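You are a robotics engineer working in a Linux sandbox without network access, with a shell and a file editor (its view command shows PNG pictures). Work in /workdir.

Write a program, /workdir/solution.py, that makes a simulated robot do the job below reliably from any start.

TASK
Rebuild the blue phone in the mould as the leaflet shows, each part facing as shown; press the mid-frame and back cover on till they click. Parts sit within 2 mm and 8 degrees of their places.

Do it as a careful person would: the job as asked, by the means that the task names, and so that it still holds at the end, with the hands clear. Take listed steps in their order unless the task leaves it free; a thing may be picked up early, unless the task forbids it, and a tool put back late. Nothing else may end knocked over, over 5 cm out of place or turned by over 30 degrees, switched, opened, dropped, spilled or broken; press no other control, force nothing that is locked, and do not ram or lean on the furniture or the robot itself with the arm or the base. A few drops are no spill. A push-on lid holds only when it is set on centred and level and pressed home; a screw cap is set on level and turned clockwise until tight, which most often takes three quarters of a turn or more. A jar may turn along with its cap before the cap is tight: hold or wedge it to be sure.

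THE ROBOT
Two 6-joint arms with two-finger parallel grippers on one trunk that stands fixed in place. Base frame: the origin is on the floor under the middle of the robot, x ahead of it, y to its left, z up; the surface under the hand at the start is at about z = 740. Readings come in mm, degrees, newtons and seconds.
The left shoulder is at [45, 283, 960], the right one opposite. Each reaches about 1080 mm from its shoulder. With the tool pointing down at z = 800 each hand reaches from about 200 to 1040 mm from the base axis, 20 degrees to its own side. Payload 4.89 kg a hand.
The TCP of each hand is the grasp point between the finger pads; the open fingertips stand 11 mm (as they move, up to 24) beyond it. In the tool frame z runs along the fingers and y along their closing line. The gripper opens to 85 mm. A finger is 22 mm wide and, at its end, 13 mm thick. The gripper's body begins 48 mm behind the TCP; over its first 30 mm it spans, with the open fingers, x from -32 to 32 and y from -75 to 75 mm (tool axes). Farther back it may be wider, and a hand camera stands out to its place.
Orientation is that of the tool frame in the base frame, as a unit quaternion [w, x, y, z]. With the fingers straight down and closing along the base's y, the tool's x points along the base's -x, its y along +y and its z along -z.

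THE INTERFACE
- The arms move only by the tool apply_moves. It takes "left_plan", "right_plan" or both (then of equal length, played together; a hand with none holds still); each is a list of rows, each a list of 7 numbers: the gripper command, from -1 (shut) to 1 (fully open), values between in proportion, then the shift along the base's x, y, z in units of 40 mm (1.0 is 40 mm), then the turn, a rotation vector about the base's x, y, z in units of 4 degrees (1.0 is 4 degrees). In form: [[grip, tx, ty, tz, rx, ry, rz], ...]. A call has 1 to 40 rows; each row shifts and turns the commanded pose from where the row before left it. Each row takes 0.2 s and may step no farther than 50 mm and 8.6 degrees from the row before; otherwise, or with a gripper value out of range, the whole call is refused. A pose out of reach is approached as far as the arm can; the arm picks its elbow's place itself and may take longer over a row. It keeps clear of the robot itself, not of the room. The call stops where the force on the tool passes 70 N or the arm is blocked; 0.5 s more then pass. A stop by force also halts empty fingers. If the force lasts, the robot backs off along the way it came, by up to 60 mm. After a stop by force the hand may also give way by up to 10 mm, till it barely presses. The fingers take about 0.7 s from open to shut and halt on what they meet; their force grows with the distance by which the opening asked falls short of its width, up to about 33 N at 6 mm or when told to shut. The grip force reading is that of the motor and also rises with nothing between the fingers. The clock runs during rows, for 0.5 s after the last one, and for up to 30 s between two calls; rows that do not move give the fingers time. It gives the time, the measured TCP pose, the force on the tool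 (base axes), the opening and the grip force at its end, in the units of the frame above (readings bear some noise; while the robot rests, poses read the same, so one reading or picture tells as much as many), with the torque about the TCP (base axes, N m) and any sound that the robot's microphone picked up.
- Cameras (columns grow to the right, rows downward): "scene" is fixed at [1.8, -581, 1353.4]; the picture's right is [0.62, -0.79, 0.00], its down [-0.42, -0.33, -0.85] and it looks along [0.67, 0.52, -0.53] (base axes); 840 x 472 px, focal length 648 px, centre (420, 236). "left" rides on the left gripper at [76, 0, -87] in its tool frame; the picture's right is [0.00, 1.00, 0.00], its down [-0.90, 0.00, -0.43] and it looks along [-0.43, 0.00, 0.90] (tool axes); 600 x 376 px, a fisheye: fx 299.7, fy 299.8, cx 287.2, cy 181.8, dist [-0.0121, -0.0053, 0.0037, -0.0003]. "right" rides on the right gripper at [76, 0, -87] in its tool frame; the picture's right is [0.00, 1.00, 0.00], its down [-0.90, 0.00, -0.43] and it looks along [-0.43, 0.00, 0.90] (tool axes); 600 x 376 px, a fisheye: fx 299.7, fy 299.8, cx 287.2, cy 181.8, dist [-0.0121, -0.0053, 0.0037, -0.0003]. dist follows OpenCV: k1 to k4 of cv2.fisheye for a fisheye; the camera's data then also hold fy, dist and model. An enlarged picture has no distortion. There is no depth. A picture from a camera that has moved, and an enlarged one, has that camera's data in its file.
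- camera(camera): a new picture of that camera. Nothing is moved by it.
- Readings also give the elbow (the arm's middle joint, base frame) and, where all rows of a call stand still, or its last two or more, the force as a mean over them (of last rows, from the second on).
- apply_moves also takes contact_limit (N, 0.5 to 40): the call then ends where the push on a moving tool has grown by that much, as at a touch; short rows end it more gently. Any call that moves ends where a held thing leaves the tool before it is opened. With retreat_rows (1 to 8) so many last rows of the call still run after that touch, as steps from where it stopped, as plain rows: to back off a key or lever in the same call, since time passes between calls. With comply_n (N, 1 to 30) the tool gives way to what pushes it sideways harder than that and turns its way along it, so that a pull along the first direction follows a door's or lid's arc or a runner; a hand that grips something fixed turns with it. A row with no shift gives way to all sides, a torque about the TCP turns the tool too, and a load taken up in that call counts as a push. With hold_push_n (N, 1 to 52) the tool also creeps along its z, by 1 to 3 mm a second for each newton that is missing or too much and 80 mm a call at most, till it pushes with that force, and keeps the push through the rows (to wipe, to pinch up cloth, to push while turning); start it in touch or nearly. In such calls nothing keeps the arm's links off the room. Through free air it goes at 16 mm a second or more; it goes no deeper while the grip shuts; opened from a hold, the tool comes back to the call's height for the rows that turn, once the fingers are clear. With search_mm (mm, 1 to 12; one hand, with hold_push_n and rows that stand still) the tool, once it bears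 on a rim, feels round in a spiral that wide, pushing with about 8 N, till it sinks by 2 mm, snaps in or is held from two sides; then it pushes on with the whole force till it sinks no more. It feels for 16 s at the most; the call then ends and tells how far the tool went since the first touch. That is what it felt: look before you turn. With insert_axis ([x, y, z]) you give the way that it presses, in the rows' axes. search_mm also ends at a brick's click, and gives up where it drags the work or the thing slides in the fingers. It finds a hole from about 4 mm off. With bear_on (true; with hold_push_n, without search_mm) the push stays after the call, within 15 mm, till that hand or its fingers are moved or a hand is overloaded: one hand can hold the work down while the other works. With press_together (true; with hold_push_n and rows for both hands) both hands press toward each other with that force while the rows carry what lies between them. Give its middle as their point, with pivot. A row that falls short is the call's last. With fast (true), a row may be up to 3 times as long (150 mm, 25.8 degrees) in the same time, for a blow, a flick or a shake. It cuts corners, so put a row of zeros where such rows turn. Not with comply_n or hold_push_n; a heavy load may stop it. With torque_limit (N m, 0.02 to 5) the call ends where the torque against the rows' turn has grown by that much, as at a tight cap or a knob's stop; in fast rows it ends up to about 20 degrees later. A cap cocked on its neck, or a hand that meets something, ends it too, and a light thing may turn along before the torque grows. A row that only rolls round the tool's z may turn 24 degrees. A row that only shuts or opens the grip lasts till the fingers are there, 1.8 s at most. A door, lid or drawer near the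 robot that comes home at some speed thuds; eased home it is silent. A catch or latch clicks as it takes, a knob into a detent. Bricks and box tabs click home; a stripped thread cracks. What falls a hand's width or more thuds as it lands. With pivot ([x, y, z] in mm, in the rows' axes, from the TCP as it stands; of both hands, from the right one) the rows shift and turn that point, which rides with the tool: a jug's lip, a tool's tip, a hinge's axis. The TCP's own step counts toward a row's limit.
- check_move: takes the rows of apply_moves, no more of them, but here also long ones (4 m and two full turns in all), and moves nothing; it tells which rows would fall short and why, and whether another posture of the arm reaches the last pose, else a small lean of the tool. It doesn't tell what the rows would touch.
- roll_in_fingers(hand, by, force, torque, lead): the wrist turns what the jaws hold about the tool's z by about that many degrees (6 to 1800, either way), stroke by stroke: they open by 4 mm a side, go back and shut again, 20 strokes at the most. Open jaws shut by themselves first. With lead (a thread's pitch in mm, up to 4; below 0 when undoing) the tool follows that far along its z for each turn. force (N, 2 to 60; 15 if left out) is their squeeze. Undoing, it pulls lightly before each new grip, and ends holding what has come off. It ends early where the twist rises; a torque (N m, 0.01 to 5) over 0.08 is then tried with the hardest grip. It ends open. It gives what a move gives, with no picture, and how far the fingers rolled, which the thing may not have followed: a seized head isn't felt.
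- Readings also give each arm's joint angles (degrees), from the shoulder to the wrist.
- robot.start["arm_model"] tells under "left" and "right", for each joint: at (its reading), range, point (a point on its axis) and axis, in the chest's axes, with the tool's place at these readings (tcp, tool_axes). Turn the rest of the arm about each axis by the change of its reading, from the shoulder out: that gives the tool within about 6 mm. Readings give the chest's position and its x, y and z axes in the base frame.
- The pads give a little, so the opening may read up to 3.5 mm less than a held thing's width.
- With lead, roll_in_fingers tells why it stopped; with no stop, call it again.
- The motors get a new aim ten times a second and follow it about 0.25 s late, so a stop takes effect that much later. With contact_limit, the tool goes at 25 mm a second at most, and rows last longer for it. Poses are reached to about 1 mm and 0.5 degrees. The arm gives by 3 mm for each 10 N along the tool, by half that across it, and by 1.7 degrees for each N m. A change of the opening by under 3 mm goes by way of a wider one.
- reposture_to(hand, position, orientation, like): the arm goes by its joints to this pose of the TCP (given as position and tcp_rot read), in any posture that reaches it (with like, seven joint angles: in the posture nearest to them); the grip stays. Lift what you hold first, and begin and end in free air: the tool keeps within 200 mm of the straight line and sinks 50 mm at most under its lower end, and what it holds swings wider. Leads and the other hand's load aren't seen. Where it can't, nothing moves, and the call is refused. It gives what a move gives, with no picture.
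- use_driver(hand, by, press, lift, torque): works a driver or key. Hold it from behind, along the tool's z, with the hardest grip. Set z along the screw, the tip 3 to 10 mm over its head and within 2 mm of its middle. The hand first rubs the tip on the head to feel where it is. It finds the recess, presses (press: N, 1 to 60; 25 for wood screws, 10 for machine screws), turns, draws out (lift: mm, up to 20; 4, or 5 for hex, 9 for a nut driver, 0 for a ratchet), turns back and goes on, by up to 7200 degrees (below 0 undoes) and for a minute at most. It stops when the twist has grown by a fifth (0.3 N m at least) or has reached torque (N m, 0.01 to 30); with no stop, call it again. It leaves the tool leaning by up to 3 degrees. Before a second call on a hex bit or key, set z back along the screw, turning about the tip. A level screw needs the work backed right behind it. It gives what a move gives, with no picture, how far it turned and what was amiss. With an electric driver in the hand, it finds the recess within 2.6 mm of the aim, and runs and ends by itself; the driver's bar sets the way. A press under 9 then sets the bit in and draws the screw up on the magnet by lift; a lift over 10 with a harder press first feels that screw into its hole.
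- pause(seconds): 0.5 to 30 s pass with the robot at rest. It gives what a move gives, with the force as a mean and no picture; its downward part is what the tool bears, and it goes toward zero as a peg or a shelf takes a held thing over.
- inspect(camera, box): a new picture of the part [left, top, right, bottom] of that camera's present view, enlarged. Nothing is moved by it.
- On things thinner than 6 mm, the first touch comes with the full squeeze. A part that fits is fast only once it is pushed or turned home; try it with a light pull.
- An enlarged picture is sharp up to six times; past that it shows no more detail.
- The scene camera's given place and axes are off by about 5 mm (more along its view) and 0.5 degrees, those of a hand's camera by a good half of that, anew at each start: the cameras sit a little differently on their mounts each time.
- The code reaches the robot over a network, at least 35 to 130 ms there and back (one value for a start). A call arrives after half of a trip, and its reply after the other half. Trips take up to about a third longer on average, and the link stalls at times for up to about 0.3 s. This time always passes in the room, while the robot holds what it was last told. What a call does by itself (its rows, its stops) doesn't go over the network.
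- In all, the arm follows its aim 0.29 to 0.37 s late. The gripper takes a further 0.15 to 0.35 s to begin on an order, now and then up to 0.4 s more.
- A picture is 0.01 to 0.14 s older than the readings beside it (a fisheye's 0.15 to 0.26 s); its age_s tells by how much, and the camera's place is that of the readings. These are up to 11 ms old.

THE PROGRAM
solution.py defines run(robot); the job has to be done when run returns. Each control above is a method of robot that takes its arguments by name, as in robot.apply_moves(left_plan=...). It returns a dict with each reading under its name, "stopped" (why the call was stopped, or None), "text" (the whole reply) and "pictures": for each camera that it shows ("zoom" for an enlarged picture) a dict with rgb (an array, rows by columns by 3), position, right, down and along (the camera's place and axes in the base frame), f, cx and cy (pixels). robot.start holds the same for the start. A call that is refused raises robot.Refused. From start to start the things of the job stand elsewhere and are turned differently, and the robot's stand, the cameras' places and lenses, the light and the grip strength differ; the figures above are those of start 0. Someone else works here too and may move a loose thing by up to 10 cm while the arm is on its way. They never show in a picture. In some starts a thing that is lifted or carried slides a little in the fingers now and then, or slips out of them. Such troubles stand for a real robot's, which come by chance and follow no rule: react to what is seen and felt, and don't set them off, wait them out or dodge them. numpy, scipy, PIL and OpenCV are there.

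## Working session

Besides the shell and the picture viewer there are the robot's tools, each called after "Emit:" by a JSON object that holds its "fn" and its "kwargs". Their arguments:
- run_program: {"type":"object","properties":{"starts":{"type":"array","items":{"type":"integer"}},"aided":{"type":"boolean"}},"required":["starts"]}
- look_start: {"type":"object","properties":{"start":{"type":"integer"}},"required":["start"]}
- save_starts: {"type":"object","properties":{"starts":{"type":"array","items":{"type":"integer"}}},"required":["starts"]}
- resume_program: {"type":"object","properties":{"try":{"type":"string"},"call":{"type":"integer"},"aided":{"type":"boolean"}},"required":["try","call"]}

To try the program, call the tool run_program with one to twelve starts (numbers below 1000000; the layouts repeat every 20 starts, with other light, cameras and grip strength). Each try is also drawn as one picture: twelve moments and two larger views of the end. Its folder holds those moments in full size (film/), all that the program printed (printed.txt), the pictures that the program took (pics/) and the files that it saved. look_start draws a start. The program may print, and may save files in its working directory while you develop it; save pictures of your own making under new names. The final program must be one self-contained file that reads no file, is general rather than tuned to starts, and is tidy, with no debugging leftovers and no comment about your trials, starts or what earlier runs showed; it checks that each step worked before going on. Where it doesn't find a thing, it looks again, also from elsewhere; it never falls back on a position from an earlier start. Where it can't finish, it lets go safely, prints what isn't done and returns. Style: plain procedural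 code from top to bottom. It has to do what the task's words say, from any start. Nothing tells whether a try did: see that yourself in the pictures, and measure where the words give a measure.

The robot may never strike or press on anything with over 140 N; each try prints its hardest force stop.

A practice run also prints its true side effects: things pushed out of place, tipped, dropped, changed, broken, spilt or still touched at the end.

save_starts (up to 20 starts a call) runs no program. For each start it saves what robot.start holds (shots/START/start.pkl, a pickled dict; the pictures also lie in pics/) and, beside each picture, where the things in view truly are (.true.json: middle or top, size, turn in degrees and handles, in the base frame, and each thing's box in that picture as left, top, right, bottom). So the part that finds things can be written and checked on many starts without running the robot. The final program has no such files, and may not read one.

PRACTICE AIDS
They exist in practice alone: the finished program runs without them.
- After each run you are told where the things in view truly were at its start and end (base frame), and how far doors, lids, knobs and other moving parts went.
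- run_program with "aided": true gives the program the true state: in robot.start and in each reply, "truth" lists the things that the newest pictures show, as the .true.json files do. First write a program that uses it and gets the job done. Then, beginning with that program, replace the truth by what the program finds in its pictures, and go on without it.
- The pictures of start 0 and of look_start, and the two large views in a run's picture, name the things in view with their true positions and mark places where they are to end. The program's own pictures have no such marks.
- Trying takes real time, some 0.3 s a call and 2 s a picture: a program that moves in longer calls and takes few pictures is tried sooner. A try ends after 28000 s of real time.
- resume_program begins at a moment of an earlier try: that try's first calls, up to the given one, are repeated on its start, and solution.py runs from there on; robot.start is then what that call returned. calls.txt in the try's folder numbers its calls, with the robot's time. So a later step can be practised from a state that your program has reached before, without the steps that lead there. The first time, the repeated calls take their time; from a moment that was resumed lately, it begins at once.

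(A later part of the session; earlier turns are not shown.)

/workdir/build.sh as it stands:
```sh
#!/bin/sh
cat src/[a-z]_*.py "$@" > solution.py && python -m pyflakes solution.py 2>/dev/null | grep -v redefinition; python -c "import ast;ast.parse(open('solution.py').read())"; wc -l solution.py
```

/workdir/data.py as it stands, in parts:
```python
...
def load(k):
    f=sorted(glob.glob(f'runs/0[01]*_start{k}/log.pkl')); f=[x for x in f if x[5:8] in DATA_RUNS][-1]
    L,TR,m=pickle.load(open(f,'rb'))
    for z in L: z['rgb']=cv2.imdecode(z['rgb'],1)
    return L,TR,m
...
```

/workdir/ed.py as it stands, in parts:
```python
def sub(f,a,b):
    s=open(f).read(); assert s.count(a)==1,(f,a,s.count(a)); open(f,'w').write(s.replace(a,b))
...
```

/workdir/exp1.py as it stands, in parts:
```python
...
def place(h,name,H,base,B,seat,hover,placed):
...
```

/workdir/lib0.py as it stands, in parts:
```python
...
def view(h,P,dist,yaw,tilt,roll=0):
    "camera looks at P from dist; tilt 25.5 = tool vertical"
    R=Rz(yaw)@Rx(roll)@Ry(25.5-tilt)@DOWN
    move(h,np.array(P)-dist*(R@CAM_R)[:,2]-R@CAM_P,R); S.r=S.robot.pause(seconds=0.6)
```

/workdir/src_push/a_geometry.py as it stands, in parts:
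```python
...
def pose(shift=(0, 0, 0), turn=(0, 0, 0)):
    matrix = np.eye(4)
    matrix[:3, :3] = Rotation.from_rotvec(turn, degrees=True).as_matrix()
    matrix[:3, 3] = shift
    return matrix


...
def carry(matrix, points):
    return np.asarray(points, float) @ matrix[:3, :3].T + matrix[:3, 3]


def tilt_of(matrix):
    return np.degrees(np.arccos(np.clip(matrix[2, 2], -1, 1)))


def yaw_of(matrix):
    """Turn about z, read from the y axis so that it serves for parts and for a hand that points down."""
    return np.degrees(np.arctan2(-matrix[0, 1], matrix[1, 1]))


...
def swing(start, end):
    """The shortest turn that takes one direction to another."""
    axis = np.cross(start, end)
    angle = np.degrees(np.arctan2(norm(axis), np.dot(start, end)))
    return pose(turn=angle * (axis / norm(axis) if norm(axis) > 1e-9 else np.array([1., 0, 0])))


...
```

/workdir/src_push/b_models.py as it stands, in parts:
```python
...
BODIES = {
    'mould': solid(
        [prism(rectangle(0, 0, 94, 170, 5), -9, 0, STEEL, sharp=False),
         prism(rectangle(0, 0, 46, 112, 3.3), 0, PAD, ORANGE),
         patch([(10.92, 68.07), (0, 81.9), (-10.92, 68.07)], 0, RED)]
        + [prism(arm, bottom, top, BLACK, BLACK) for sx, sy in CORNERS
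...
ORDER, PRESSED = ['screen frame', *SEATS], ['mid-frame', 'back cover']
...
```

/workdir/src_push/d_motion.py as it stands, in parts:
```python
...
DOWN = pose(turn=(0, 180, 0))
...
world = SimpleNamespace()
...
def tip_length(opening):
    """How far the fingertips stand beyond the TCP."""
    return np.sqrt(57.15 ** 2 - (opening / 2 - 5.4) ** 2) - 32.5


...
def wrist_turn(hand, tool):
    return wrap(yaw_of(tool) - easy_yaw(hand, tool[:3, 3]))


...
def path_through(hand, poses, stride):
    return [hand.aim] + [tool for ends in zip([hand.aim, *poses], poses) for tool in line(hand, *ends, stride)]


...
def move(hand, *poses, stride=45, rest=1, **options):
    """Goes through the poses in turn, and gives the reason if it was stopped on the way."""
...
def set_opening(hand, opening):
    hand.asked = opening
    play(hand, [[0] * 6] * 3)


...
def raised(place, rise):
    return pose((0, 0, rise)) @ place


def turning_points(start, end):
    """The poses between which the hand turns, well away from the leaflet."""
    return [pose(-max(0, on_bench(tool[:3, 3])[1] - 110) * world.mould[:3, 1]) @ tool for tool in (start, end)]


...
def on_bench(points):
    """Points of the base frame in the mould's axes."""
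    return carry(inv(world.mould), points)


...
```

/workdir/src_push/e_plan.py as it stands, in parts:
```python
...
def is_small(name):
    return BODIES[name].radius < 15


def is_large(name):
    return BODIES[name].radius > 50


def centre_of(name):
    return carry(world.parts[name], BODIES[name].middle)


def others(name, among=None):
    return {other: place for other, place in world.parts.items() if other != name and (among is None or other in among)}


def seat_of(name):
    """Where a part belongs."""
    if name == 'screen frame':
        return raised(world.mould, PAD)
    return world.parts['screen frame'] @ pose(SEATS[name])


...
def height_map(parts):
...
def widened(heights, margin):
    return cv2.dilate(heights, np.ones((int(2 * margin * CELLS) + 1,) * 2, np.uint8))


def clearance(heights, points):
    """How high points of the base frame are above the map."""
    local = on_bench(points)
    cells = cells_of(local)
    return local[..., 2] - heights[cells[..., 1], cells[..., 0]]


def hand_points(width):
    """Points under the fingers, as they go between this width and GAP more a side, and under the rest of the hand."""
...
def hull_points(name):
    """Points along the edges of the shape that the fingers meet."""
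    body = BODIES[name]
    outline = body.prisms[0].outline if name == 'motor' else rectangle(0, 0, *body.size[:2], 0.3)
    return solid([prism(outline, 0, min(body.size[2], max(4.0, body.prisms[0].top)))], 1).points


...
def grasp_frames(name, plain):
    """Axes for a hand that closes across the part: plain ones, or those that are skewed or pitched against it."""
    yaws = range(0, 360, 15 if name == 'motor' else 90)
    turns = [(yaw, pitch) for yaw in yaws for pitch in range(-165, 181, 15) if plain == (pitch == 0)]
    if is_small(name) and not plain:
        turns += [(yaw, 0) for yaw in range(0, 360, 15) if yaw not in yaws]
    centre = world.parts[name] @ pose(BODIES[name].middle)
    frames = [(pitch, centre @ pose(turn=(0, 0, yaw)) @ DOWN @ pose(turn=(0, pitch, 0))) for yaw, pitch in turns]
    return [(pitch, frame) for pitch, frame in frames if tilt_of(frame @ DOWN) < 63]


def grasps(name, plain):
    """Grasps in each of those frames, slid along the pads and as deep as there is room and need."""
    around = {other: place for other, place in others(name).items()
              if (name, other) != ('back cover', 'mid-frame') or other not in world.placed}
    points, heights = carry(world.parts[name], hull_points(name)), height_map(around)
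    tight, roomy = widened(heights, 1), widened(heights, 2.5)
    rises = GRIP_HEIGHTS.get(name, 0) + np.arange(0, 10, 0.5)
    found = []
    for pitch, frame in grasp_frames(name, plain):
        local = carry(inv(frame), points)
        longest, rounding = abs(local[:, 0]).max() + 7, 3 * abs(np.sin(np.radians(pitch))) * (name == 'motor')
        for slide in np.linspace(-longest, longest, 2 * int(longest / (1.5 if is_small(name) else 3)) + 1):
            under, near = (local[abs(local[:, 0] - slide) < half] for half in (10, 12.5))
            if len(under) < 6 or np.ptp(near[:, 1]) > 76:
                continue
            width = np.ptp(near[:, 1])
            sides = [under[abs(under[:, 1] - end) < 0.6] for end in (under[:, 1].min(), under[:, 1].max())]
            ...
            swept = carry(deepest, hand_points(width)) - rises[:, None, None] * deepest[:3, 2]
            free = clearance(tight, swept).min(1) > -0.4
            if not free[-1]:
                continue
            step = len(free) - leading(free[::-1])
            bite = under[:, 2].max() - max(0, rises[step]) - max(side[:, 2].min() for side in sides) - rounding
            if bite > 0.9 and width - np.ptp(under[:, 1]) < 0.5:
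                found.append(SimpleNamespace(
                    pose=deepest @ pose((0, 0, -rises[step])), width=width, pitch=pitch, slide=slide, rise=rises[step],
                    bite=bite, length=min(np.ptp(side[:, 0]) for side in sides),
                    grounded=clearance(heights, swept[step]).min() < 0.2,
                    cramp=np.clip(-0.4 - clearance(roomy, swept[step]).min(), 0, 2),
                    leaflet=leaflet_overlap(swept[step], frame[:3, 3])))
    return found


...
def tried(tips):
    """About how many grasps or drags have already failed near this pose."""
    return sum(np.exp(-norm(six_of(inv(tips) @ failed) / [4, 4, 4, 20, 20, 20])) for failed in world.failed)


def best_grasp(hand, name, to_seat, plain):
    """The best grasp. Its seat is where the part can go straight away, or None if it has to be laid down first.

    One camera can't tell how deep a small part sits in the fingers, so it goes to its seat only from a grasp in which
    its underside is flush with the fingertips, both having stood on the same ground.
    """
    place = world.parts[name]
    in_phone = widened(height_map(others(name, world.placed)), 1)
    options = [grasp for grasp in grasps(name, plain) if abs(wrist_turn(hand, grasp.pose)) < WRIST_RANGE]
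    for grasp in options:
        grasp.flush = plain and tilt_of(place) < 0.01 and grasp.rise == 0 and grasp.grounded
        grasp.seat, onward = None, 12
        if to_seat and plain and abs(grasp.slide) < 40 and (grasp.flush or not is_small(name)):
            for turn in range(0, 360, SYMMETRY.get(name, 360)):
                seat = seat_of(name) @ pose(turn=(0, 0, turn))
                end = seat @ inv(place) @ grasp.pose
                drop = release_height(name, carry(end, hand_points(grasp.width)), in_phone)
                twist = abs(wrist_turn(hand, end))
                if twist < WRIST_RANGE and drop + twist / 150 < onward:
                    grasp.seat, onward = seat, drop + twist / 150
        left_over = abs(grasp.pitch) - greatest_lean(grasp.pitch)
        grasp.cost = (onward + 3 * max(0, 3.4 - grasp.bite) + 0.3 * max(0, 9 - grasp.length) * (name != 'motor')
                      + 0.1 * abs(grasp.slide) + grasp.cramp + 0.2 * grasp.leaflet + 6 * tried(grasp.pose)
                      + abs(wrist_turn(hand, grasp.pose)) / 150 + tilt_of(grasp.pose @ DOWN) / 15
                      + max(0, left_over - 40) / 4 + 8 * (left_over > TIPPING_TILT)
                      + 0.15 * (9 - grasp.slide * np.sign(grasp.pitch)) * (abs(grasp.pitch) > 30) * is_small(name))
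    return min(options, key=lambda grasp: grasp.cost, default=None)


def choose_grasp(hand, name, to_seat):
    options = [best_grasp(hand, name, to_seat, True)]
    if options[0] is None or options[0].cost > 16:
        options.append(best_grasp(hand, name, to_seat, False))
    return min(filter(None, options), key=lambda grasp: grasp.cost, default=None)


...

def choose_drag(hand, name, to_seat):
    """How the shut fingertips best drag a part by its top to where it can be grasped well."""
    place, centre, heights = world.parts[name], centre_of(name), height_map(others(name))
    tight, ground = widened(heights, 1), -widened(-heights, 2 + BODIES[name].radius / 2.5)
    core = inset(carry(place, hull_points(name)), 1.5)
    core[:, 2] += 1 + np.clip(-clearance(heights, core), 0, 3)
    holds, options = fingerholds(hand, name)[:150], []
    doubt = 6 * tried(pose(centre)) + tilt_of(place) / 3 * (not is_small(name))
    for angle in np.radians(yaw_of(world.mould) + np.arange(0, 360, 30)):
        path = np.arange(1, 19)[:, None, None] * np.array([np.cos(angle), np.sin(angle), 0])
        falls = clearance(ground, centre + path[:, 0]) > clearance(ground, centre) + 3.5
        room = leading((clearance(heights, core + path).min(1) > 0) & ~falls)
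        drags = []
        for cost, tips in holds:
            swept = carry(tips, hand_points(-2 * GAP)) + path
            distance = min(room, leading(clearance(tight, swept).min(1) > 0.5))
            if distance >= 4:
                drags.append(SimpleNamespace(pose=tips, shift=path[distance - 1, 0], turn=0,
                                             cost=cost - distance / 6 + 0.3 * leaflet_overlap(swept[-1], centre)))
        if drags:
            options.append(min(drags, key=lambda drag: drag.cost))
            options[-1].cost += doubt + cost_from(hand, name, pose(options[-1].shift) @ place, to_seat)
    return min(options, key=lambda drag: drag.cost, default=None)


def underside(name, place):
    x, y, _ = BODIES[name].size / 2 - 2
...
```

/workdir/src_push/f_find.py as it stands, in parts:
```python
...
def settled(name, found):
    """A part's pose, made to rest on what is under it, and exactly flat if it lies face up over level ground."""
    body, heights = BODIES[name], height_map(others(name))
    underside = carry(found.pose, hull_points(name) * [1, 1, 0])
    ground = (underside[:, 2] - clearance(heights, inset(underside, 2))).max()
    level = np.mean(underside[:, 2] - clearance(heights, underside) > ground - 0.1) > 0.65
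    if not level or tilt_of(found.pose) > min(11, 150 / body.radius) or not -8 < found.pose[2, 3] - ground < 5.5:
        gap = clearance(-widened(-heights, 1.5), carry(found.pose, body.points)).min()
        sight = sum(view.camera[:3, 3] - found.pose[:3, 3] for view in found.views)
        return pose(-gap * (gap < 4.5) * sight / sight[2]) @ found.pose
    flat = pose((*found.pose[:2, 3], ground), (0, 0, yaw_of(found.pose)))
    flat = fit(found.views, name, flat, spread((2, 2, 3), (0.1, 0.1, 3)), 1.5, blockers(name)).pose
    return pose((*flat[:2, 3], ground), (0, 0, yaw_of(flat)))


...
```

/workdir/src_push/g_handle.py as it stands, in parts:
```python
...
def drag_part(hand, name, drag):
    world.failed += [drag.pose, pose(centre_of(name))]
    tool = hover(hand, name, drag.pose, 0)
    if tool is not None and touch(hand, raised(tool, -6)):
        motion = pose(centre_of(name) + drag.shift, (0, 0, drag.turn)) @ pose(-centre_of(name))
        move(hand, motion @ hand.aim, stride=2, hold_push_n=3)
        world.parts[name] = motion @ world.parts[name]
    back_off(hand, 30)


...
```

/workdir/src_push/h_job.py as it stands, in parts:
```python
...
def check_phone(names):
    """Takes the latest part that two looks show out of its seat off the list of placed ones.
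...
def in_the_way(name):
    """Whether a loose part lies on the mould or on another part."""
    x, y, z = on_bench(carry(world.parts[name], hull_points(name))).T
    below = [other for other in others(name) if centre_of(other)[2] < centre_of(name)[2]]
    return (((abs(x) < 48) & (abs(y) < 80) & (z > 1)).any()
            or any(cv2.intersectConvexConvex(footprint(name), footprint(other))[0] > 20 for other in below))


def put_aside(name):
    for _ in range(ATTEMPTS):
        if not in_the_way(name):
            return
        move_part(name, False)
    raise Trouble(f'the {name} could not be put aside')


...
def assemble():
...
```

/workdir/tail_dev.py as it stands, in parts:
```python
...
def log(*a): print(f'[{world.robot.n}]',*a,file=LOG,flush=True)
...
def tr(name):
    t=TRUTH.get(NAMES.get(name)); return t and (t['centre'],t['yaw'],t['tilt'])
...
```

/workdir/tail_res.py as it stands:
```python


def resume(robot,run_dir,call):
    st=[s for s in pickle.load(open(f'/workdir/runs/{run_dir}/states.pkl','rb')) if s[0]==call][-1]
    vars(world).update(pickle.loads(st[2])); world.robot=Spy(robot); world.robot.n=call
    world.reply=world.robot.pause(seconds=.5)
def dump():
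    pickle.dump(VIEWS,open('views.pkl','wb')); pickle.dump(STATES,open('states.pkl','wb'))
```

View /workdir/v/a.png

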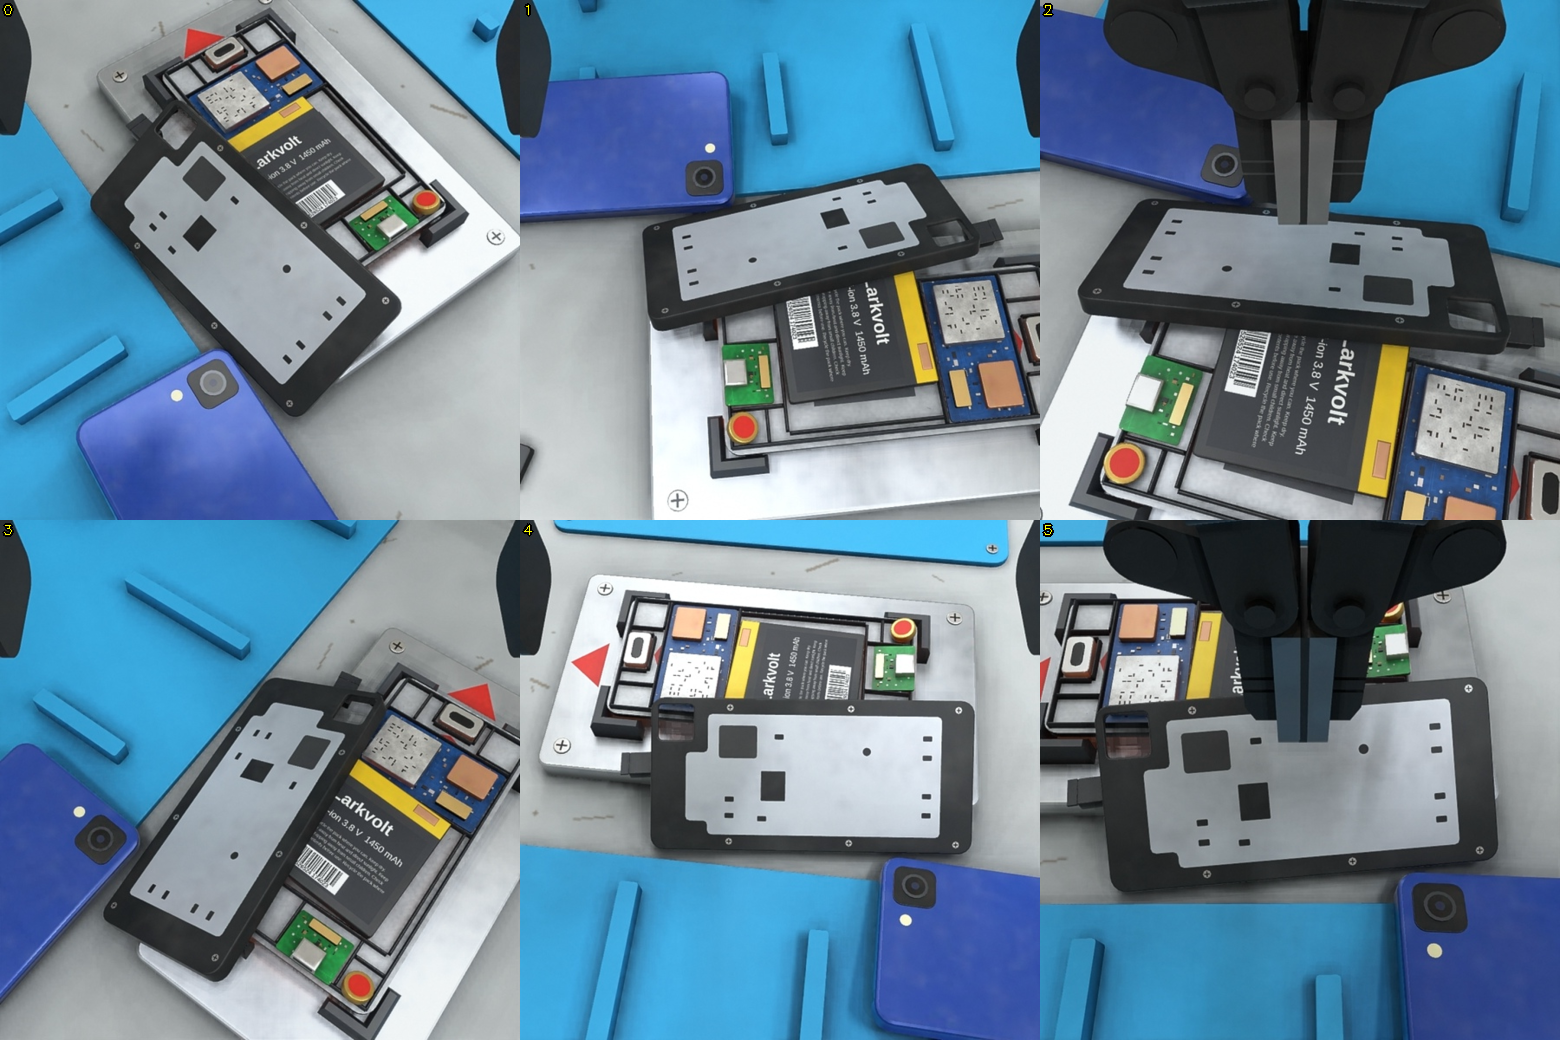

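```bash
cd /workdir; cp src_037/a_geometry.py src_037/e_plan.py src_037/g_handle.py src/; cat ed.py; python - <<'E'
from ed import *
sub(P,'''    """Axes for a hand that closes across the part: plain ones, or those that are skewed or pitched against it."""
    yaws = range(0, 360, 15 if name == 'motor' else 90)
    turns = [(yaw, pitch) for yaw in yaws for pitch in range(-165, 181, 15) if plain == (pitch == 0)]
    if is_small(name) and not plain:
        turns += [(yaw, 0) for yaw in range(0, 360, 15) if yaw not in yaws]
    centre = world.parts[name] @ pose(BODIES[name].middle)
    frames = [(pitch, centre @ pose(turn=(0, 0, yaw)) @ DOWN @ pose(turn=(0, pitch, 0))) for yaw, pitch in turns]
    return [(pitch, frame) for pitch, frame in frames if tilt_of(frame @ DOWN) < 63]
''','''    """Axes for a hand that closes across the part: plain ones, or those skewed, pitched or rolled against it."""
    yaws = range(0, 360, 15 if name == 'motor' else 90)
    turns = [(yaw, pitch, 0) for yaw in yaws for pitch in range(-165, 181, 15) if plain == (pitch == 0)]
    if is_small(name) and not plain:
        turns += [(yaw, 0, 0) for yaw in range(0, 360, 15) if yaw not in yaws]
    elif not plain:
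        turns += [(yaw, pitch, roll) for yaw in yaws for pitch in (0, 180) for roll in range(-28, 29, 4) if roll]
    centre, frames = world.parts[name] @ pose(BODIES[name].middle), []
    for yaw, pitch, roll in turns:
        square = centre @ pose(turn=(0, 0, yaw)) @ DOWN @ pose(turn=(0, pitch, 0))
        frame = square @ pose(turn=(roll, 0, 0))
        if tilt_of(frame @ DOWN) < 63 and abs(frame[2, 1]) <= abs(square[2, 1]):
            frames.append((pitch, roll, frame))
    return frames
''')
sub(P,'for pitch, frame in grasp_frames(name, plain):','for pitch, roll, frame in grasp_frames(name, plain):')
sub(P,'''                    pose=deepest @ pose((0, 0, -rises[step])), width=width, pitch=pitch, slide=slide, rise=rises[step],
                    bite=bite, length=min(np.ptp(side[:, 0]) for side in sides),
''','''                    pose=deepest @ pose((0, 0, -rises[step])), width=width, pitch=pitch, roll=roll, slide=slide,
                    rise=rises[step], bite=bite, length=min(np.ptp(side[:, 0]) for side in sides),
''')
sub(P,'''+ abs(wrist_turn(hand, grasp.pose)) / 150 + tilt_of(grasp.pose @ DOWN) / 15
''','''+ abs(wrist_turn(hand, grasp.pose)) / 150 + tilt_of(grasp.pose @ DOWN) / 15 + abs(grasp.roll) / 7
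''')
E
cat > t38.py <<'E'
from dev import *
from scipy.spatial import ConvexHull
st=[s for s in pickle.load(open('/workdir/runs/038_start66/states.pkl','rb')) if s[1]=='mid-frame'][0]
vars(world).update(pickle.loads(st[2]))
hand=world.hand if world.hand.side=='left' else world.idle
def underside(name, place):
    x, y, _ = BODIES[name].size / 2 - 1
    return carry(place, np.mgrid[-x:x:30j, -y:y:60j, 0:1].reshape(3, -1).T)
def resting(name, place, heights):
    ground = underside(name, place)
    ground[:, 2] -= clearance(heights, ground)
    planes = ConvexHull(np.r_[ground, [place[:3, 3] - (0, 0, 200)]]).equations
    planes = planes[planes[:, 2] > 0.1]
    falls = planes @ place[:, 3] / planes[:, 2]
    rest = swing(place[:3, 2], planes[falls.argmax(), :3]) @ place
    rest[:3, 3] = place[:3, 3] - (0, 0, falls.max())
    return rest
def say(g): return 'None' if g is None else f'c{g.cost:.1f} b{g.bite:.1f} p{g.pitch} r{g.roll} s{g.slide:.0f} w{g.width:.0f}'
if __name__=='__main__':
    name=sys.argv[1]
    if name=='screen frame':
        for n in ORDER[1:9]: world.parts.pop(n)
        world.placed=[]
    elif name=='battery': world.placed.remove('battery')
    elif name=='back cover':
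        world.parts['mid-frame']=seat_of('mid-frame'); world.placed.append('mid-frame')
    if name!='back cover': world.parts.pop('back cover')
    if name not in('mid-frame','back cover'): world.parts.pop('mid-frame')
    rng=np.random.default_rng(1); H=height_map(others(name)); res=[]
    _gf=grasp_frames
    for i in range(int(sys.argv[2])):
        P=world.mould@pose((rng.uniform(-80,-5),rng.uniform(-90,60),20),(0,0,rng.normal(0,25)))
        for _ in range(4): P=resting(name,P,H)
        world.parts[name]=P
        grasp_frames=lambda n,p:[f for f in _gf(n,p) if f[1]==0]
        a=choose_grasp(hand,name,False)
        grasp_frames=_gf; t=time.time()
        b=choose_grasp(hand,name,False)
        res.append((a.cost if a else 99,b.cost if b else 99))
        if res[-1][0]>18: print(on_bench(P[:3,3]).round(),f'yaw {yaw_of(inv(world.mould)@P):.0f} tilt {tilt_of(P):.0f} |',say(a),'|',say(b),f'{time.time()-t:.1f}s',flush=True)
    res=np.array(res); print(name,'none',(res>98).mean(0),'>22',(res>22).mean(0))
E
python t38.py mid-frame 60
```

```text
def sub(f,a,b):
    s=open(f).read(); assert s.count(a)==1,(f,a,s.count(a)); open(f,'w').write(s.replace(a,b))
def cut(f,a,z,b):
    s=open(f).read(); assert s.count(a)==1,(f,a,s.count(a)); i=s.index(a); j=s.index(z,i+1) if z else len(s); open(f,'w').write(s[:i]+b+s[j:])
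A,B,C,D,P,F,G,H=['/workdir/src/'+n+'.py' for n in 'a_geometry b_models c_vision d_motion e_plan f_find g_handle h_job'.split()]
[-42.  53.   6.] yaw 8 tilt 28 | c19.2 b3.4 p-15 r0 s46 w56 | c19.2 b3.4 p-15 r0 s46 w56 3.1s
[-55.  28.   4.] yaw -12 tilt 22 | c19.4 b2.1 p0 r-4 s18 w56 | c19.4 b2.1 p0 r-4 s18 w56 3.0s
[-46. -70.   5.] yaw -7 tilt 29 | c23.2 b2.0 p0 r-28 s27 w52 | c23.2 b2.0 p0 r-28 s27 w52 2.6s
[-40. -21.   6.] yaw 4 tilt 30 | c21.8 b3.6 p0 r-24 s57 w54 | c21.8 b3.6 p0 r-24 s57 w54 3.7s
[-51.  56.   1.] yaw -0 tilt 22 | c23.9 b2.1 p0 r-24 s-45 w54 | c23.9 b2.1 p0 r-24 s-45 w54 2.9s
mid-frame none [0. 0.] >22 [0.03 0.03]
```

```bash
cd /workdir; sed -i 's/^from dev import \*/from dev import *\nimport dev/; s/        grasp_frames=/        dev.grasp_frames=/' t38.py; (python t38.py mid-frame 150 > o1.txt &  python t38.py 'screen frame' 100 > o2.txt; wait); cat o1.txt o2.txt
```

```text
[-42.  53.   6.] yaw 8 tilt 28 | c19.2 b3.4 p-15 r0 s46 w56 | c19.2 b3.4 p-15 r0 s46 w56 3.5s
[-55.  28.   4.] yaw -12 tilt 22 | None | c19.4 b2.1 p0 r-4 s18 w56 2.3s
[-46. -70.   5.] yaw -7 tilt 29 | None | c23.2 b2.0 p0 r-28 s27 w52 2.4s
[-40. -21.   6.] yaw 4 tilt 30 | None | c21.8 b3.6 p0 r-24 s57 w54 2.2s
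[-52. -42.   4.] yaw 12 tilt 22 | None | c17.8 b2.1 p0 r-4 s0 w56 3.8s
[-51.  56.   1.] yaw -0 tilt 22 | None | c23.9 b2.1 p0 r-24 s-45 w54 3.6s
[-47. -59.   4.] yaw 13 tilt 24 | None | c21.3 b4.1 p0 r-24 s51 w54 3.3s
[-69.  18.   1.] yaw -8 tilt 2 | c18.4 b4.7 p0 r0 s42 w56 | c18.4 b4.7 p0 r0 s42 w56 2.3s
[-55.  41.   3.] yaw -14 tilt 20 | c19.5 b1.7 p0 r0 s-9 w56 | c18.5 b3.6 p0 r-8 s-45 w56 2.5s
[-38.   3.   6.] yaw 0 tilt 31 | None | None 1.9s
[-50.  52.   4.] yaw -8 tilt 23 | c24.4 b1.1 p-15 r0 s37 w56 | c22.9 b2.1 p0 r-4 s51 w56 2.7s
[-47.   5.   3.] yaw 1 tilt 26 | None | None 3.4s
[-51.   2.   1.] yaw -0 tilt 22 | None | None 3.3s
[-41. -51.   5.] yaw 1 tilt 30 | None | c25.9 b1.1 p0 r-24 s30 w54 3.3s
[-40. -66.   5.] yaw 7 tilt 28 | c23.5 b1.9 p-15 r0 s43 w56 | c19.0 b3.3 p0 r-20 s30 w55 3.0s
mid-frame none [0.07 0.02] >22 [0.08 0.05]
[-42.  53.   5.] yaw 8 tilt 25 | c21.0 b2.8 p-15 r0 s43 w56 | c20.5 b3.5 p0 r-4 s60 w56 3.2s
[-55.  28.   3.] yaw -13 tilt 20 | None | c21.6 b1.5 p0 r-8 s18 w56 2.9s
[-46. -70.   4.] yaw -7 tilt 26 | None | None 2.3s
[-65. -51.  -2.] yaw 0 tilt 8 | c18.4 b2.5 p0 r0 s30 w56 | c18.4 b2.5 p0 r0 s30 w56 2.7s
[-59. -66.   1.] yaw 5 tilt 14 | c18.9 b1.5 p0 r0 s0 w56 | c16.9 b3.0 p0 r-8 s18 w56 2.6s
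[-40. -21.   5.] yaw 4 tilt 24 | c24.3 b2.0 p-15 r0 s49 w56 | c19.2 b3.4 p0 r-12 s45 w56 2.7s
[-60.  36.   1.] yaw -2 tilt 14 | c20.6 b1.5 p0 r0 s18 w56 | c19.4 b2.0 p0 r-4 s18 w56 3.1s
[-52. -42.   3.] yaw 12 tilt 20 | None | c20.0 b1.5 p0 r-8 s0 w56 2.2s
[-67. -31.  -2.] yaw -2 tilt 7 | c18.6 b3.0 p0 r0 s48 w56 | c18.6 b3.0 p0 r0 s48 w56 2.0s
[-62. -51.   1.] yaw -17 tilt 14 | c18.1 b2.0 p0 r0 s9 w56 | c17.0 b3.0 p0 r-8 s21 w56 3.6s
[-51.  56.   1.] yaw -0 tilt 22 | None | None 3.5s
[-50.  51.   4.] yaw 16 tilt 18 | c18.4 b4.5 p-15 r0 s40 w56 | c16.5 b3.4 p0 r-12 s-21 w56 4.0s
[-47. -59.   3.] yaw 12 tilt 22 | None | c21.2 b3.3 p0 r-20 s54 w54 3.2s
[-45.  43.   4.] yaw 11 tilt 19 | c18.7 b3.5 p-15 r0 s40 w56 | c16.8 b3.5 p0 r-8 s27 w56 2.3s
[-55. -70.   2.] yaw -1 tilt 18 | None | c16.6 b2.9 p0 r-12 s9 w56 3.7s
[-55.  41.   3.] yaw -14 tilt 20 | None | c20.7 b1.5 p0 r-8 s-9 w56 2.4s
screen frame none [0.07 0.02] >22 [0.08 0.02]
```

```bash
cd /workdir; python - <<'E'
from ed import *
sub(P,'''def choose_drag(hand, name, to_seat):''','''def heading(name, shift):
    """A pose that stands for where a drag begins and which way it goes."""
    return pose(centre_of(name)) @ swing((0, 0, 1), shift)


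def choose_drag(hand, name, to_seat):''')
sub(P,'''            options.append(min(drags, key=lambda drag: drag.cost))
            world.parts[name] = pose(options[-1].shift) @ place
            grasp = best_grasp(hand, name, to_seat, True)
            options[-1].cost += 7 + (grasp.cost if grasp else 40)
            world.parts[name] = place
''','''            best = min(drags, key=lambda drag: drag.cost)
            best.cost += 7 + 6 * tried(heading(name, best.shift)) + tilt_of(place) / 3 * is_large(name)
            world.parts[name] = pose(best.shift) @ place
            grasp = best_grasp(hand, name, to_seat, True) or is_large(name) and best_grasp(hand, name, to_seat, False)
            best.cost += grasp.cost if grasp else 40
            world.parts[name] = place
            options.append(best)
''')
sub(G,'world.failed += [drag.pose, pose(centre_of(name))]','world.failed += [drag.pose, pose(centre_of(name)), heading(name, drag.shift)]')
sub(F,'''        sight = sum(view.camera[:3, 3] - found.pose[:3, 3] for view in found.views)
''','''        gap = max(gap, -1.5) if is_large(name) else gap
        sight = sum(view.camera[:3, 3] - found.pose[:3, 3] for view in found.views)
''')
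E
sed -i '/push_part/d; /choose_push/d' tail_dev.py
sed -n 92,115p src/h_job.py
python - <<'E'
import pickle,glob
for d in sorted(glob.glob('/workdir/runs/035_*'))+['/workdir/runs/038_start66']:
    st=pickle.load(open(d+'/states.pkl','rb'))
    print(d[-11:],[(s[0],s[1][:4]) for s in st if s[1] in('mid-frame','back cover','screen frame')])
E
```

```text
def assemble():
    attempts = dict.fromkeys(ORDER, 0)
    while len(world.placed) < len(ORDER):
        name = next(name for name in ORDER if name not in world.placed)
        attempts[name] += 1
        if attempts[name] > ATTEMPTS:
            raise Trouble(f'the {name} could not be seated')
        world.sounds, on_phone = '', 'screen frame' in world.placed and in_the_way(name)
        if on_phone and name in PRESSED:
            put_aside(name)
            if name == 'mid-frame':
                check_phone(world.placed)
        elif move_part(name, True) or name in PRESSED and off_seat(name) < 1.6:
            world.placed.append(name)
            check_phone([name] if name in PRESSED else world.placed)
            if name in PRESSED and name in world.placed and not press(name):
                world.placed.remove(name)
        elif on_phone:
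            check_phone(['screen frame'])
    if 'pop' in world.sounds:
        del world.placed[-len(PRESSED):]
        raise Trouble('a clip has popped open')


035_start33 [(141, 'scre'), (354, 'mid-'), (377, 'back')]
035_start48 [(83, 'scre'), (121, 'scre'), (381, 'mid-'), (415, 'back'), (431, 'back'), (439, 'back'), (454, 'back')]
035_start51 [(103, 'scre'), (290, 'mid-'), (315, 'back')]
035_start52 [(117, 'scre'), (155, 'scre'), (433, 'mid-'), (458, 'back')]
035_start53 [(149, 'scre'), (458, 'mid-'), (487, 'back')]
035_start54 [(134, 'scre'), (373, 'mid-'), (401, 'back')]
035_start55 [(86, 'scre'), (104, 'back'), (122, 'mid-'), (160, 'scre'), (398, 'mid-'), (425, 'back'), (437, 'back')]
035_start56 [(100, 'back'), (155, 'scre'), (177, 'scre'), (382, 'mid-'), (398, 'mid-'), (425, 'back')]
035_start57 [(121, 'scre'), (159, 'scre'), (440, 'mid-'), (475, 'back')]
035_start58 [(82, 'scre'), (120, 'scre'), (132, 'scre'), (372, 'mid-'), (405, 'back')]
035_start59 [(145, 'scre'), (156, 'scre'), (469, 'mid-'), (498, 'back')]
035_start60 [(137, 'scre'), (329, 'mid-'), (355, 'back')]
038_start66 [(82, 'scre'), (120, 'scre'), (129, 'scre'), (140, 'scre'), (371, 'mid-'), (399, 'back')]
```

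```bash
cd /workdir; python - <<'E'
from ed import *
sub(H,'''            put_aside(name)
            if name == 'mid-frame':
                check_phone(world.placed)
        elif move_part''','''            put_aside(name)
        elif move_part''')
sub(H,'''            check_phone(['screen frame'])
    if 'pop' in''','''            check_phone(['screen frame'])
        if name == 'mid-frame' and not in_the_way(name):
            check_phone(world.placed)
    if 'pop' in''')
E
cat > tail_drop.py <<'E'


DROPS={}
_take=take_to
def take_to(hand,name,hold,goal):
    if sys._getframe(1).f_code.co_name=='bring_to_seat' and DROPS.get(name):
        x,y,yaw=DROPS[name].pop(0)
        at=world.mould@pose((x,y,0),(0,0,yaw))@inv(world.mould)@goal
        low=carry(at@hold.pose,hull_points(name))[:,2].min()
        at=raised(at,world.mould[2,3]+23-low)
        _take(hand,name,hold,at); asked=hand.asked
        set_opening(hand,hand.opening+8); move(hand,raised(hand.aim,25)); set_opening(hand,asked)
        log('######## DROP',name,x,y,yaw)
        f=sys._getframe()
        while f.f_code.co_name!='assemble': f=f.f_back
        f.f_locals['attempts'][name]=0
        return move(hand,raised(goal,25),goal)
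    return _take(hand,name,hold,goal)
E
cat > x8.py <<'E'


def run(robot):
    resume(robot,'035_start51',290)
    DROPS.update({'mid-frame':[(-45,-30,5),(-42,25,-3),(-46,3,0)],'back cover':[(-45,-25,3)]})
    try:
        check_phone(world.placed)
        assemble()
    finally: dump(); log('END',[(n,tr(n)) for n in ORDER])
E
./build.sh tail_dev.py tail_res.py tail_drop.py x8.py
```

```text
1605 solution.py
```

Emit:
{"fn": "resume_program", "kwargs": {"try": "035_start51", "call": 290, "aided": true}}

```text
start 51: the program ran to its end; ended at 1520 s after 309 calls; force stops 0; side effects: none; picture: runs/042_start51/film.png
truly, at the start (base frame, mm): pocketed screen frame middle [672.0, -68.0, 743.0], turned 174.0 degrees; blue logic board middle [397.0, -157.0, 742.0], turned 130.0 degrees; headphone jack module middle [524.0, -190.0, 745.0], turned -38.0 degrees; silver earpiece module middle [465.0, -335.0, 742.0], turned 166.0 degrees; square rear camera middle [680.0, -160.0, 743.0], turned -91.0 degrees; black and white loudspeaker middle [426.0, -10.0, 742.0], turned -106.0 degrees; green port board middle [461.0, 71.0, 745.0], turned -82.0 degrees; round vibration motor middle [410.0, -253.0, 742.0], turned 65.0 degrees; yellow-banded battery middle [685.0, 217.0, 744.0], turned 158.0 degrees; small mid-frame middle [453.0, 224.0, 745.0], turned -90.0 degrees; blue back cover middle [579.0, 64.0, 748.0], turned -175.0 degrees; orange narrow plug middle [477.0, 368.0, 743.0], turned -90.0 degrees; label middle [421.0, -490.0, 815.0], turned -90.0 degrees; orange wide plug middle [477.0, 432.0, 744.0], turned -90.0 degrees; orange test lead middle [371.0, 400.0, 742.0]; label feeder middle [461.0, -490.0, 777.0], turned -90.0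 degrees
truly, at the end (base frame, mm): pocketed screen frame middle [540.0, -50.0, 759.0], turned -90.0 degrees; blue logic board middle [568.0, -50.0, 761.0], turned -90.0 degrees; headphone jack module middle [590.0, -29.0, 761.0], turned -90.0 degrees; silver earpiece module middle [591.0, -49.0, 761.0], turned -90.0 degrees; square rear camera middle [590.0, -68.0, 762.0], turned -90.0 degrees; black and white loudspeaker middle [492.0, -33.0, 761.0], turned -90.0 degrees; green port board middle [493.0, -53.0, 761.0], turned -90.0 degrees; round vibration motor middle [489.0, -69.0, 761.0], turned 95.0 degrees; yellow-banded battery middle [528.0, -50.0, 761.0], turned -90.0 degrees; small mid-frame middle [540.0, -50.0, 762.0], turned -90.0 degrees; blue back cover middle [540.0, -50.0, 763.0], turned -90.0 degrees; label middle [421.0, -490.0, 815.0], turned -90.0 degrees; label feeder middle [461.0, -490.0, 777.0], turned -90.0 degrees; leaflet middle [837.0, 21.0, 873.0], turned -93.0 degrees; mailer left inner wall middle [395.0, -618.0, 741.0], turned to 0.0 degrees (shut 90.0, open 0.0); mailer left wall top middle [395.0, -650.0, 741.0], turned to 0.0 degrees (shut 90.0, open 0.0)
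truly, parts that move: mailer left inner wall turns from 90 (shut) to 0 (open) degrees: 0 at the start, 0 to 0 on the way, 0 at the end; mailer left wall top turns from 90 (shut) to 0 (open) degrees: 0 at the start, 0 to 0 on the way, 0 at the end; mailer left back ear turns from 90 (shut) to 0 (open) degrees: 0 at the start, 0 to 0 on the way, 0 at the end
```

```bash
cd /workdir; grep -E "DROP|====|choose_|^\[[0-9]+\] (find|pick|approach|lay_down|bring|misplaced|press)|HEARD" runs/042_start51/log.txt | cut -c1-230
```

```text
[295] misplaced []
[295] ==== move_part mid-frame True clock 654.1
[295] choose_grasp left mid-frame ('width 56.0 pitch 0.0 roll 0.0 slide 0.0 rise 1.2 bite 4.7 length 18.9 grounded 0.0 cramp 0.0 leaflet 0.0 flush 0.0 cost 3.6', 'direct', 'wrist 10 lean 3')
[300] approach True
[304] pick mid-frame (True, array([ -0.1 ,  -0.56,  -1.58,  -0.11,   0.94, -89.9 ])) 53.00000000000006 56.0 14.6
[308] ######## DROP mid-frame -45 -30 5
[311] bring_to_seat mid-frame False False False height 32.0
[317] find mid-frame [510.32  -5.94 759.29] yaw -82.7 tilt 21.7 ([509.0, -4.0, 759.0], -85.0, 22) cpu 15
[317] ==== move_part mid-frame False clock 698.2
[317] choose_grasp left mid-frame ('width 56.0 pitch 0.0 roll 0.0 slide 0.0 rise 1.7 bite 4.2 length 18.9 grounded 1.0 cramp 0.0 leaflet 0.0 flush 0.0 cost 13.7', 'INDIRECT', 'wrist 36 lean 22')
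[317] choose_drag left mid-frame ('cost 25.6', array([-15.57,   9.03,   0.  ]), array([0.  , 0.  , 7.69]))
[322] approach True
[326] pick mid-frame (True, array([ -0.38,  -0.68,  -0.91,  -0.96,  -0.35, -90.11])) 53.00000000000006 55.9 14.6
[328] lay_down mid-frame [-305.65  -19.72   12.01] True
[334] find mid-frame [520.5  255.71 742.96] yaw -90.4 tilt 0.0 ([521.0, 256.0, 743.0], -90.0, 0) cpu 35
[338] misplaced []
[338] ==== move_part mid-frame True clock 762.9
[338] choose_grasp left mid-frame ('width 56.0 pitch 0.0 roll 0.0 slide 0.0 rise 1.2 bite 4.7 length 18.9 grounded 0.0 cramp 0.0 leaflet 0.0 flush 0.0 cost 3.4', 'direct', 'wrist 4 lean 0')
[343] approach True
[347] pick mid-frame (True, array([  0.22,  -0.56,  -1.9 ,   0.2 ,   0.31, -90.13])) 53.00000000000003 55.9 14.0
[351] ######## DROP mid-frame -42 25 -3
[354] bring_to_seat mid-frame False False False height 32.0
[360] find mid-frame [565.65  -7.24 760.47] yaw -94.4 tilt 11.2 ([566.0, -7.0, 761.0], -94.0, 11) cpu 51
[360] ==== move_part mid-frame False clock 809.3
[360] choose_grasp left mid-frame ('width 56.0 pitch 0.0 roll 0.0 slide 0.0 rise 1.2 bite 4.7 length 18.9 grounded 1.0 cramp 0.0 leaflet 0.0 flush 0.0 cost 12.9', 'INDIRECT', 'wrist 25 lean 11')
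[360] choose_drag left mid-frame ('cost 21.1', array([ 9.03, 15.57,  0.  ]), array([0.  , 0.  , 4.64]))
[365] approach True
[369] pick mid-frame (True, array([ -0.39,  -0.83,  -1.19,  -2.83,  -2.53, -90.01])) 53.00000000000004 55.8 11.4
[371] lay_down mid-frame [-305.56   20.3    14.25] True
[377] find mid-frame [560.57 255.08 742.96] yaw -90.2 tilt 0.0 ([561.0, 254.0, 743.0], -90.0, 0) cpu 75
[381] misplaced []
[381] ==== move_part mid-frame True clock 878.2
[381] choose_grasp left mid-frame ('width 56.0 pitch 0.0 roll 0.0 slide 0.0 rise 1.2 bite 4.7 length 18.9 grounded 0.0 cramp 0.0 leaflet 0.0 flush 0.0 cost 3.3', 'direct', 'wrist 4 lean 0')
[386] approach True
[390] pick mid-frame (True, array([  0.54,  -0.58,  -0.73,   0.19,   0.39, -90.  ])) 53.00000000000006 56.1 14.5
[394] ######## DROP mid-frame -46 3 0
[397] bring_to_seat mid-frame False False False height 32.1
[403] find mid-frame [542.03  -4.68 760.97] yaw -92.3 tilt 11.2 ([543.0, -5.0, 761.0], -92.0, 11) cpu 89
[403] ==== move_part mid-frame False clock 922.9
[403] choose_grasp left mid-frame ('width 56.0 pitch 0.0 roll 0.0 slide 0.0 rise 1.2 bite 4.7 length 18.9 grounded 0.0 cramp 0.0 leaflet 0.0 flush 0.0 cost 12.9', 'INDIRECT', 'wrist 28 lean 11')
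[403] choose_drag left mid-frame ('cost 20.8', array([ 9.03, 15.57,  0.  ]), array([0.  , 0.  , 4.42]))
[408] approach True
[412] pick mid-frame (True, array([ -0.12,  -0.75,  -1.02,  -0.97,  -1.54, -90.18])) 53.000000000000014 55.9 11.1
[414] lay_down mid-frame [-305.66    0.26   12.9 ] True
[420] find mid-frame [540.34 255.7  742.96] yaw -90.2 tilt 0.0 ([541.0, 256.0, 743.0], -90.0, 0) cpu 109
[424] misplaced []
[424] ==== move_part mid-frame True clock 987.1
[424] choose_grasp left mid-frame ('width 56.0 pitch 0.0 roll 0.0 slide 0.0 rise 1.2 bite 4.7 length 18.9 grounded 0.0 cramp 0.0 leaflet 0.0 flush 0.0 cost 3.3', 'direct', 'wrist 4 lean 0')
[429] approach True
[433] pick mid-frame (True, array([  0.49,  -0.6 ,  -1.39,   0.01,   0.16, -90.  ])) 53.00000000000006 56.1 11.4
[439] bring_to_seat mid-frame True True True height 1.9
[445] misplaced []
[448] HEARD snap
[449] press True
[449] ==== move_part back cover True clock 1043.5
[449] choose_grasp left back cover ('width 59.2 pitch 0.0 roll 0.0 slide 0.0 rise 2.2 bite 4.9 length 19.9 grounded 0.0 cramp 0.0 leaflet 0.0 flush 0.0 cost 4.3', 'direct', 'wrist -63 lean 0')
[454] approach True
[458] pick back cover (True, array([ -1.34,  -0.46,  -1.  ,  -1.22,  -2.2 , -90.46])) 56.20000000000016 59.6 14.5
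[462] ######## DROP back cover -45 -25 3
[465] bring_to_seat back cover False False False height 32.0
[471] find back cover [515.23  -4.17 757.64] yaw -84.8 tilt 25.9 ([514.0, -4.0, 757.0], -85.0, 26) cpu 134
[471] ==== move_part back cover False clock 1081.1
[471] choose_grasp left back cover ('width 59.6 pitch 0.0 roll -8.0 slide -3.1 rise 5.7 bite 1.3 length 18.9 grounded 1.0 cramp 0.0 leaflet 0.0 flush 0.0 cost 21.1', 'INDIRECT', 'wrist 36 lean 18')
[471] choose_drag left back cover ('cost 34.4', array([-18.  ,   0.03,   0.  ]), array([ 0.  ,  0.  , 10.36]))
[476] approach True
[481] pick back cover (np.False_, array([ -3.87,   0.86,  -1.82,  -8.46,  -8.23, -89.45])) 53.41199868631746 52.7 0.2
[487] find back cover [514.38  -2.07 757.27] yaw -85.8 tilt 25.0 ([514.0, -2.0, 757.0], -86.0, 26) cpu 172
[487] ==== move_part back cover False clock 1139.0
[487] choose_grasp left back cover ('width 59.6 pitch 0.0 roll -8.0 slide 0.0 rise 5.7 bite 1.3 length 19.9 grounded 1.0 cramp 0.0 leaflet 0.0 flush 0.0 cost 20.7', 'INDIRECT', 'wrist 35 lean 17')
[487] choose_drag left back cover ('cost 34.2', array([18.  , -0.03,  0.  ]), array([0.  , 0.  , 9.91]))
[492] approach True
[497] pick back cover (np.False_, array([ -0.06,  -0.5 ,   2.6 ,  -6.28,  -6.29, -89.82])) 50.211998686317436 50.9 2.3
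[503] find back cover [512.14  -0.36 757.58] yaw -87.6 tilt 24.5 ([513.0, -1.0, 757.0], -88.0, 25) cpu 207
[503] ==== move_part back cover False clock 1200.2
[503] choose_grasp left back cover ('width 59.6 pitch 0.0 roll -8.0 slide 0.0 rise 5.2 bite 1.8 length 19.9 grounded 1.0 cramp 0.1 leaflet 0.0 flush 0.0 cost 19.3', 'INDIRECT', 'wrist 33 lean 17')
[503] choose_drag left back cover ('cost 38.3', array([-18.  ,   0.03,   0.  ]), array([0.  , 0.  , 9.81]))
[508] approach True
[514] pick back cover (np.False_, array([  1.05,   2.1 ,  -1.8 , -10.8 ,  -8.28, -88.83])) 50.211998686317465 49.1 0.0
[520] find back cover [510.8    1.5  757.18] yaw -89.5 tilt 24.8 ([512.0, 1.0, 757.0], -90.0, 26) cpu 229
[520] ==== move_part back cover False clock 1249.2
[520] choose_grasp left back cover ('width 59.6 pitch 0.0 roll -8.0 slide 0.0 rise 5.7 bite 1.3 length 19.9 grounded 1.0 cramp 0.0 leaflet 0.0 flush 0.0 cost 20.7', 'INDIRECT', 'wrist 31 lean 17')
[520] choose_drag left back cover ('cost 32.8', array([-18.  ,   0.03,   0.  ]), array([0. , 0. , 9.7]))
[525] approach True
[531] pick back cover (np.False_, array([  0.87,   2.01,  -1.63, -10.35,  -8.1 , -89.54])) 50.21199868631749 47.2 1.0
[537] find back cover [513.97   2.05 757.69] yaw -89.6 tilt 24.3 ([514.0, 2.0, 757.0], -90.0, 25) cpu 262
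[537] ==== move_part back cover False clock 1308.8
[537] choose_grasp left back cover ('width 59.6 pitch 0.0 roll -8.0 slide 0.0 rise 5.2 bite 1.8 length 19.9 grounded 0.0 cramp 0.1 leaflet 0.0 flush 0.0 cost 19.2', 'INDIRECT', 'wrist 31 lean 16')
[537] choose_drag left back cover ('cost 36.7', array([18.  , -0.03,  0.  ]), array([0.  , 0.  , 9.61]))
[542] approach True
[547] pick back cover None 64.61199868631746 65.6 0.1
[551] find back cover [514.18   0.74 757.51] yaw -90.1 tilt 26.5 ([515.0, 2.0, 757.0], -90.0, 27) cpu 282
[551] ==== move_part back cover False clock 1357.7
[551] choose_grasp left back cover ('width 58.1 pitch 0.0 roll -20.0 slide 55.3 rise 4.2 bite 2.5 length 14.0 grounded 1.0 cramp 0.0 leaflet 0.0 flush 0.0 cost 23.8', 'INDIRECT', 'wrist 34 lean 7')
[551] choose_drag left back cover ('cost 33.9', array([-18.  ,   0.03,   0.  ]), array([ 0.  ,  0.  , 10.22]))
[554] approach False
[555] pick back cover None 63.058146168138045 63.2 0.0
[559] find back cover [514.6    1.04 757.79] yaw -90.1 tilt 26.5 ([515.0, 2.0, 757.0], -90.0, 27) cpu 326
[559] ==== move_part back cover False clock 1401.6
[559] choose_grasp left back cover ('width 58.1 pitch 0.0 roll 20.0 slide -55.3 rise 3.2 bite 3.5 length 14.0 grounded 1.0 cramp 0.0 leaflet 0.0 flush 0.0 cost 21.8', 'INDIRECT', 'wrist -146 lean 6')
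[559] choose_drag left back cover ('cost 33.4', array([-18.  ,   0.03,   0.  ]), array([ 0.  ,  0.  , 10.09]))
[564] approach True
[568] pick back cover (True, array([-55.05,   1.41,   7.37,  17.14, -16.31,  88.51])) 55.058146168138045 58.2 10.6
[570] lay_down back cover [-105.06  -69.91   21.41] True
[576] find back cover [472.14 110.73 747.25] yaw -1.3 tilt 0.0 ([473.0, 110.0, 747.0], -1.0, 0) cpu 375
[576] ==== move_part back cover True clock 1467.3
[576] choose_grasp left back cover ('width 59.2 pitch 0.0 roll 0.0 slide 0.0 rise 2.2 bite 4.9 length 19.9 grounded 0.0 cramp 0.0 leaflet 0.0 flush 0.0 cost 4.7', 'direct', 'wrist 111 lean 0')
[581] approach True
[585] pick back cover (True, array([ -0.24,  -0.58,  -2.17,  -0.61,  -0.25, -90.17])) 56.2000000000001 59.6 14.5
[589] bring_to_seat back cover True True True height 3.4
[595] misplaced []
[598] HEARD snap
[599] press True
```

```bash
cd /workdir; python - <<'E'
from ed import *
sub(P,'''        grasp.cost = (onward + 3 * max(0, 3.4 - grasp.bite) + 0.3 * max(0, 9 - grasp.length) * (name != 'motor')
                      + 0.1 * abs(grasp.slide) + grasp.cramp + 0.2 * grasp.leaflet + 6 * tried(grasp.pose)
''','''        grasp.cost = (onward + (7 if is_large(name) else 3) * max(0, 3.4 - grasp.bite) + 0.1 * abs(grasp.slide)
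                      + 0.3 * max(0, 9 - grasp.length) * (name != 'motor')
                      + grasp.cramp + 0.2 * grasp.leaflet + 6 * tried(grasp.pose)
''')
E
cat > tail_drop.py <<'E'


DROPS={}; RNG=[]
_take=take_to
def take_to(hand,name,hold,goal):
    if not RNG:
        RNG.append(np.random.default_rng(int(abs(world.mould[:2,3].sum())*1000)))
        for n in ORDER: DROPS[n]=int(RNG[0].random()<(1 if is_large(n) else .22 if is_small(n) else .6))
    if sys._getframe(1).f_code.co_name=='bring_to_seat' and DROPS[name]>0:
        DROPS[name]-=1
        heights = np.maximum(0, widened(height_map(others(name)), 25))
        fingers = hand_points(hand.opening) + (0, 0, tip_length(hand.opening))
        points = np.r_[fingers, carry(hold.pose, hull_points(name))]
        path = path_through(hand, [*turning_points(hand.aim, goal), goal], 15)
        path = [raised(tool, 7 - clearance(heights, carry(tool, points)).min()) for tool in path]
        d=RNG[0].uniform(35,95)
        k=max(1,sum(norm((t-goal)[:2,3])>d for t in path))
        move(hand,*path[:k],stride=25,rest=0); asked=hand.asked
        hand.asked=hand.opening+8
        r=move(hand,*path[k:],raised(goal,15),stride=25,rest=2); set_opening(hand,asked)
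        log('######## DROP',name,round(d))
        return r
    return _take(hand,name,hold,goal)
E
awk 'length>120{print FILENAME": "FNR}' src/*.py; ./build.sh tail_dev.py tail_drop.py
```

```text
1594 solution.py
```

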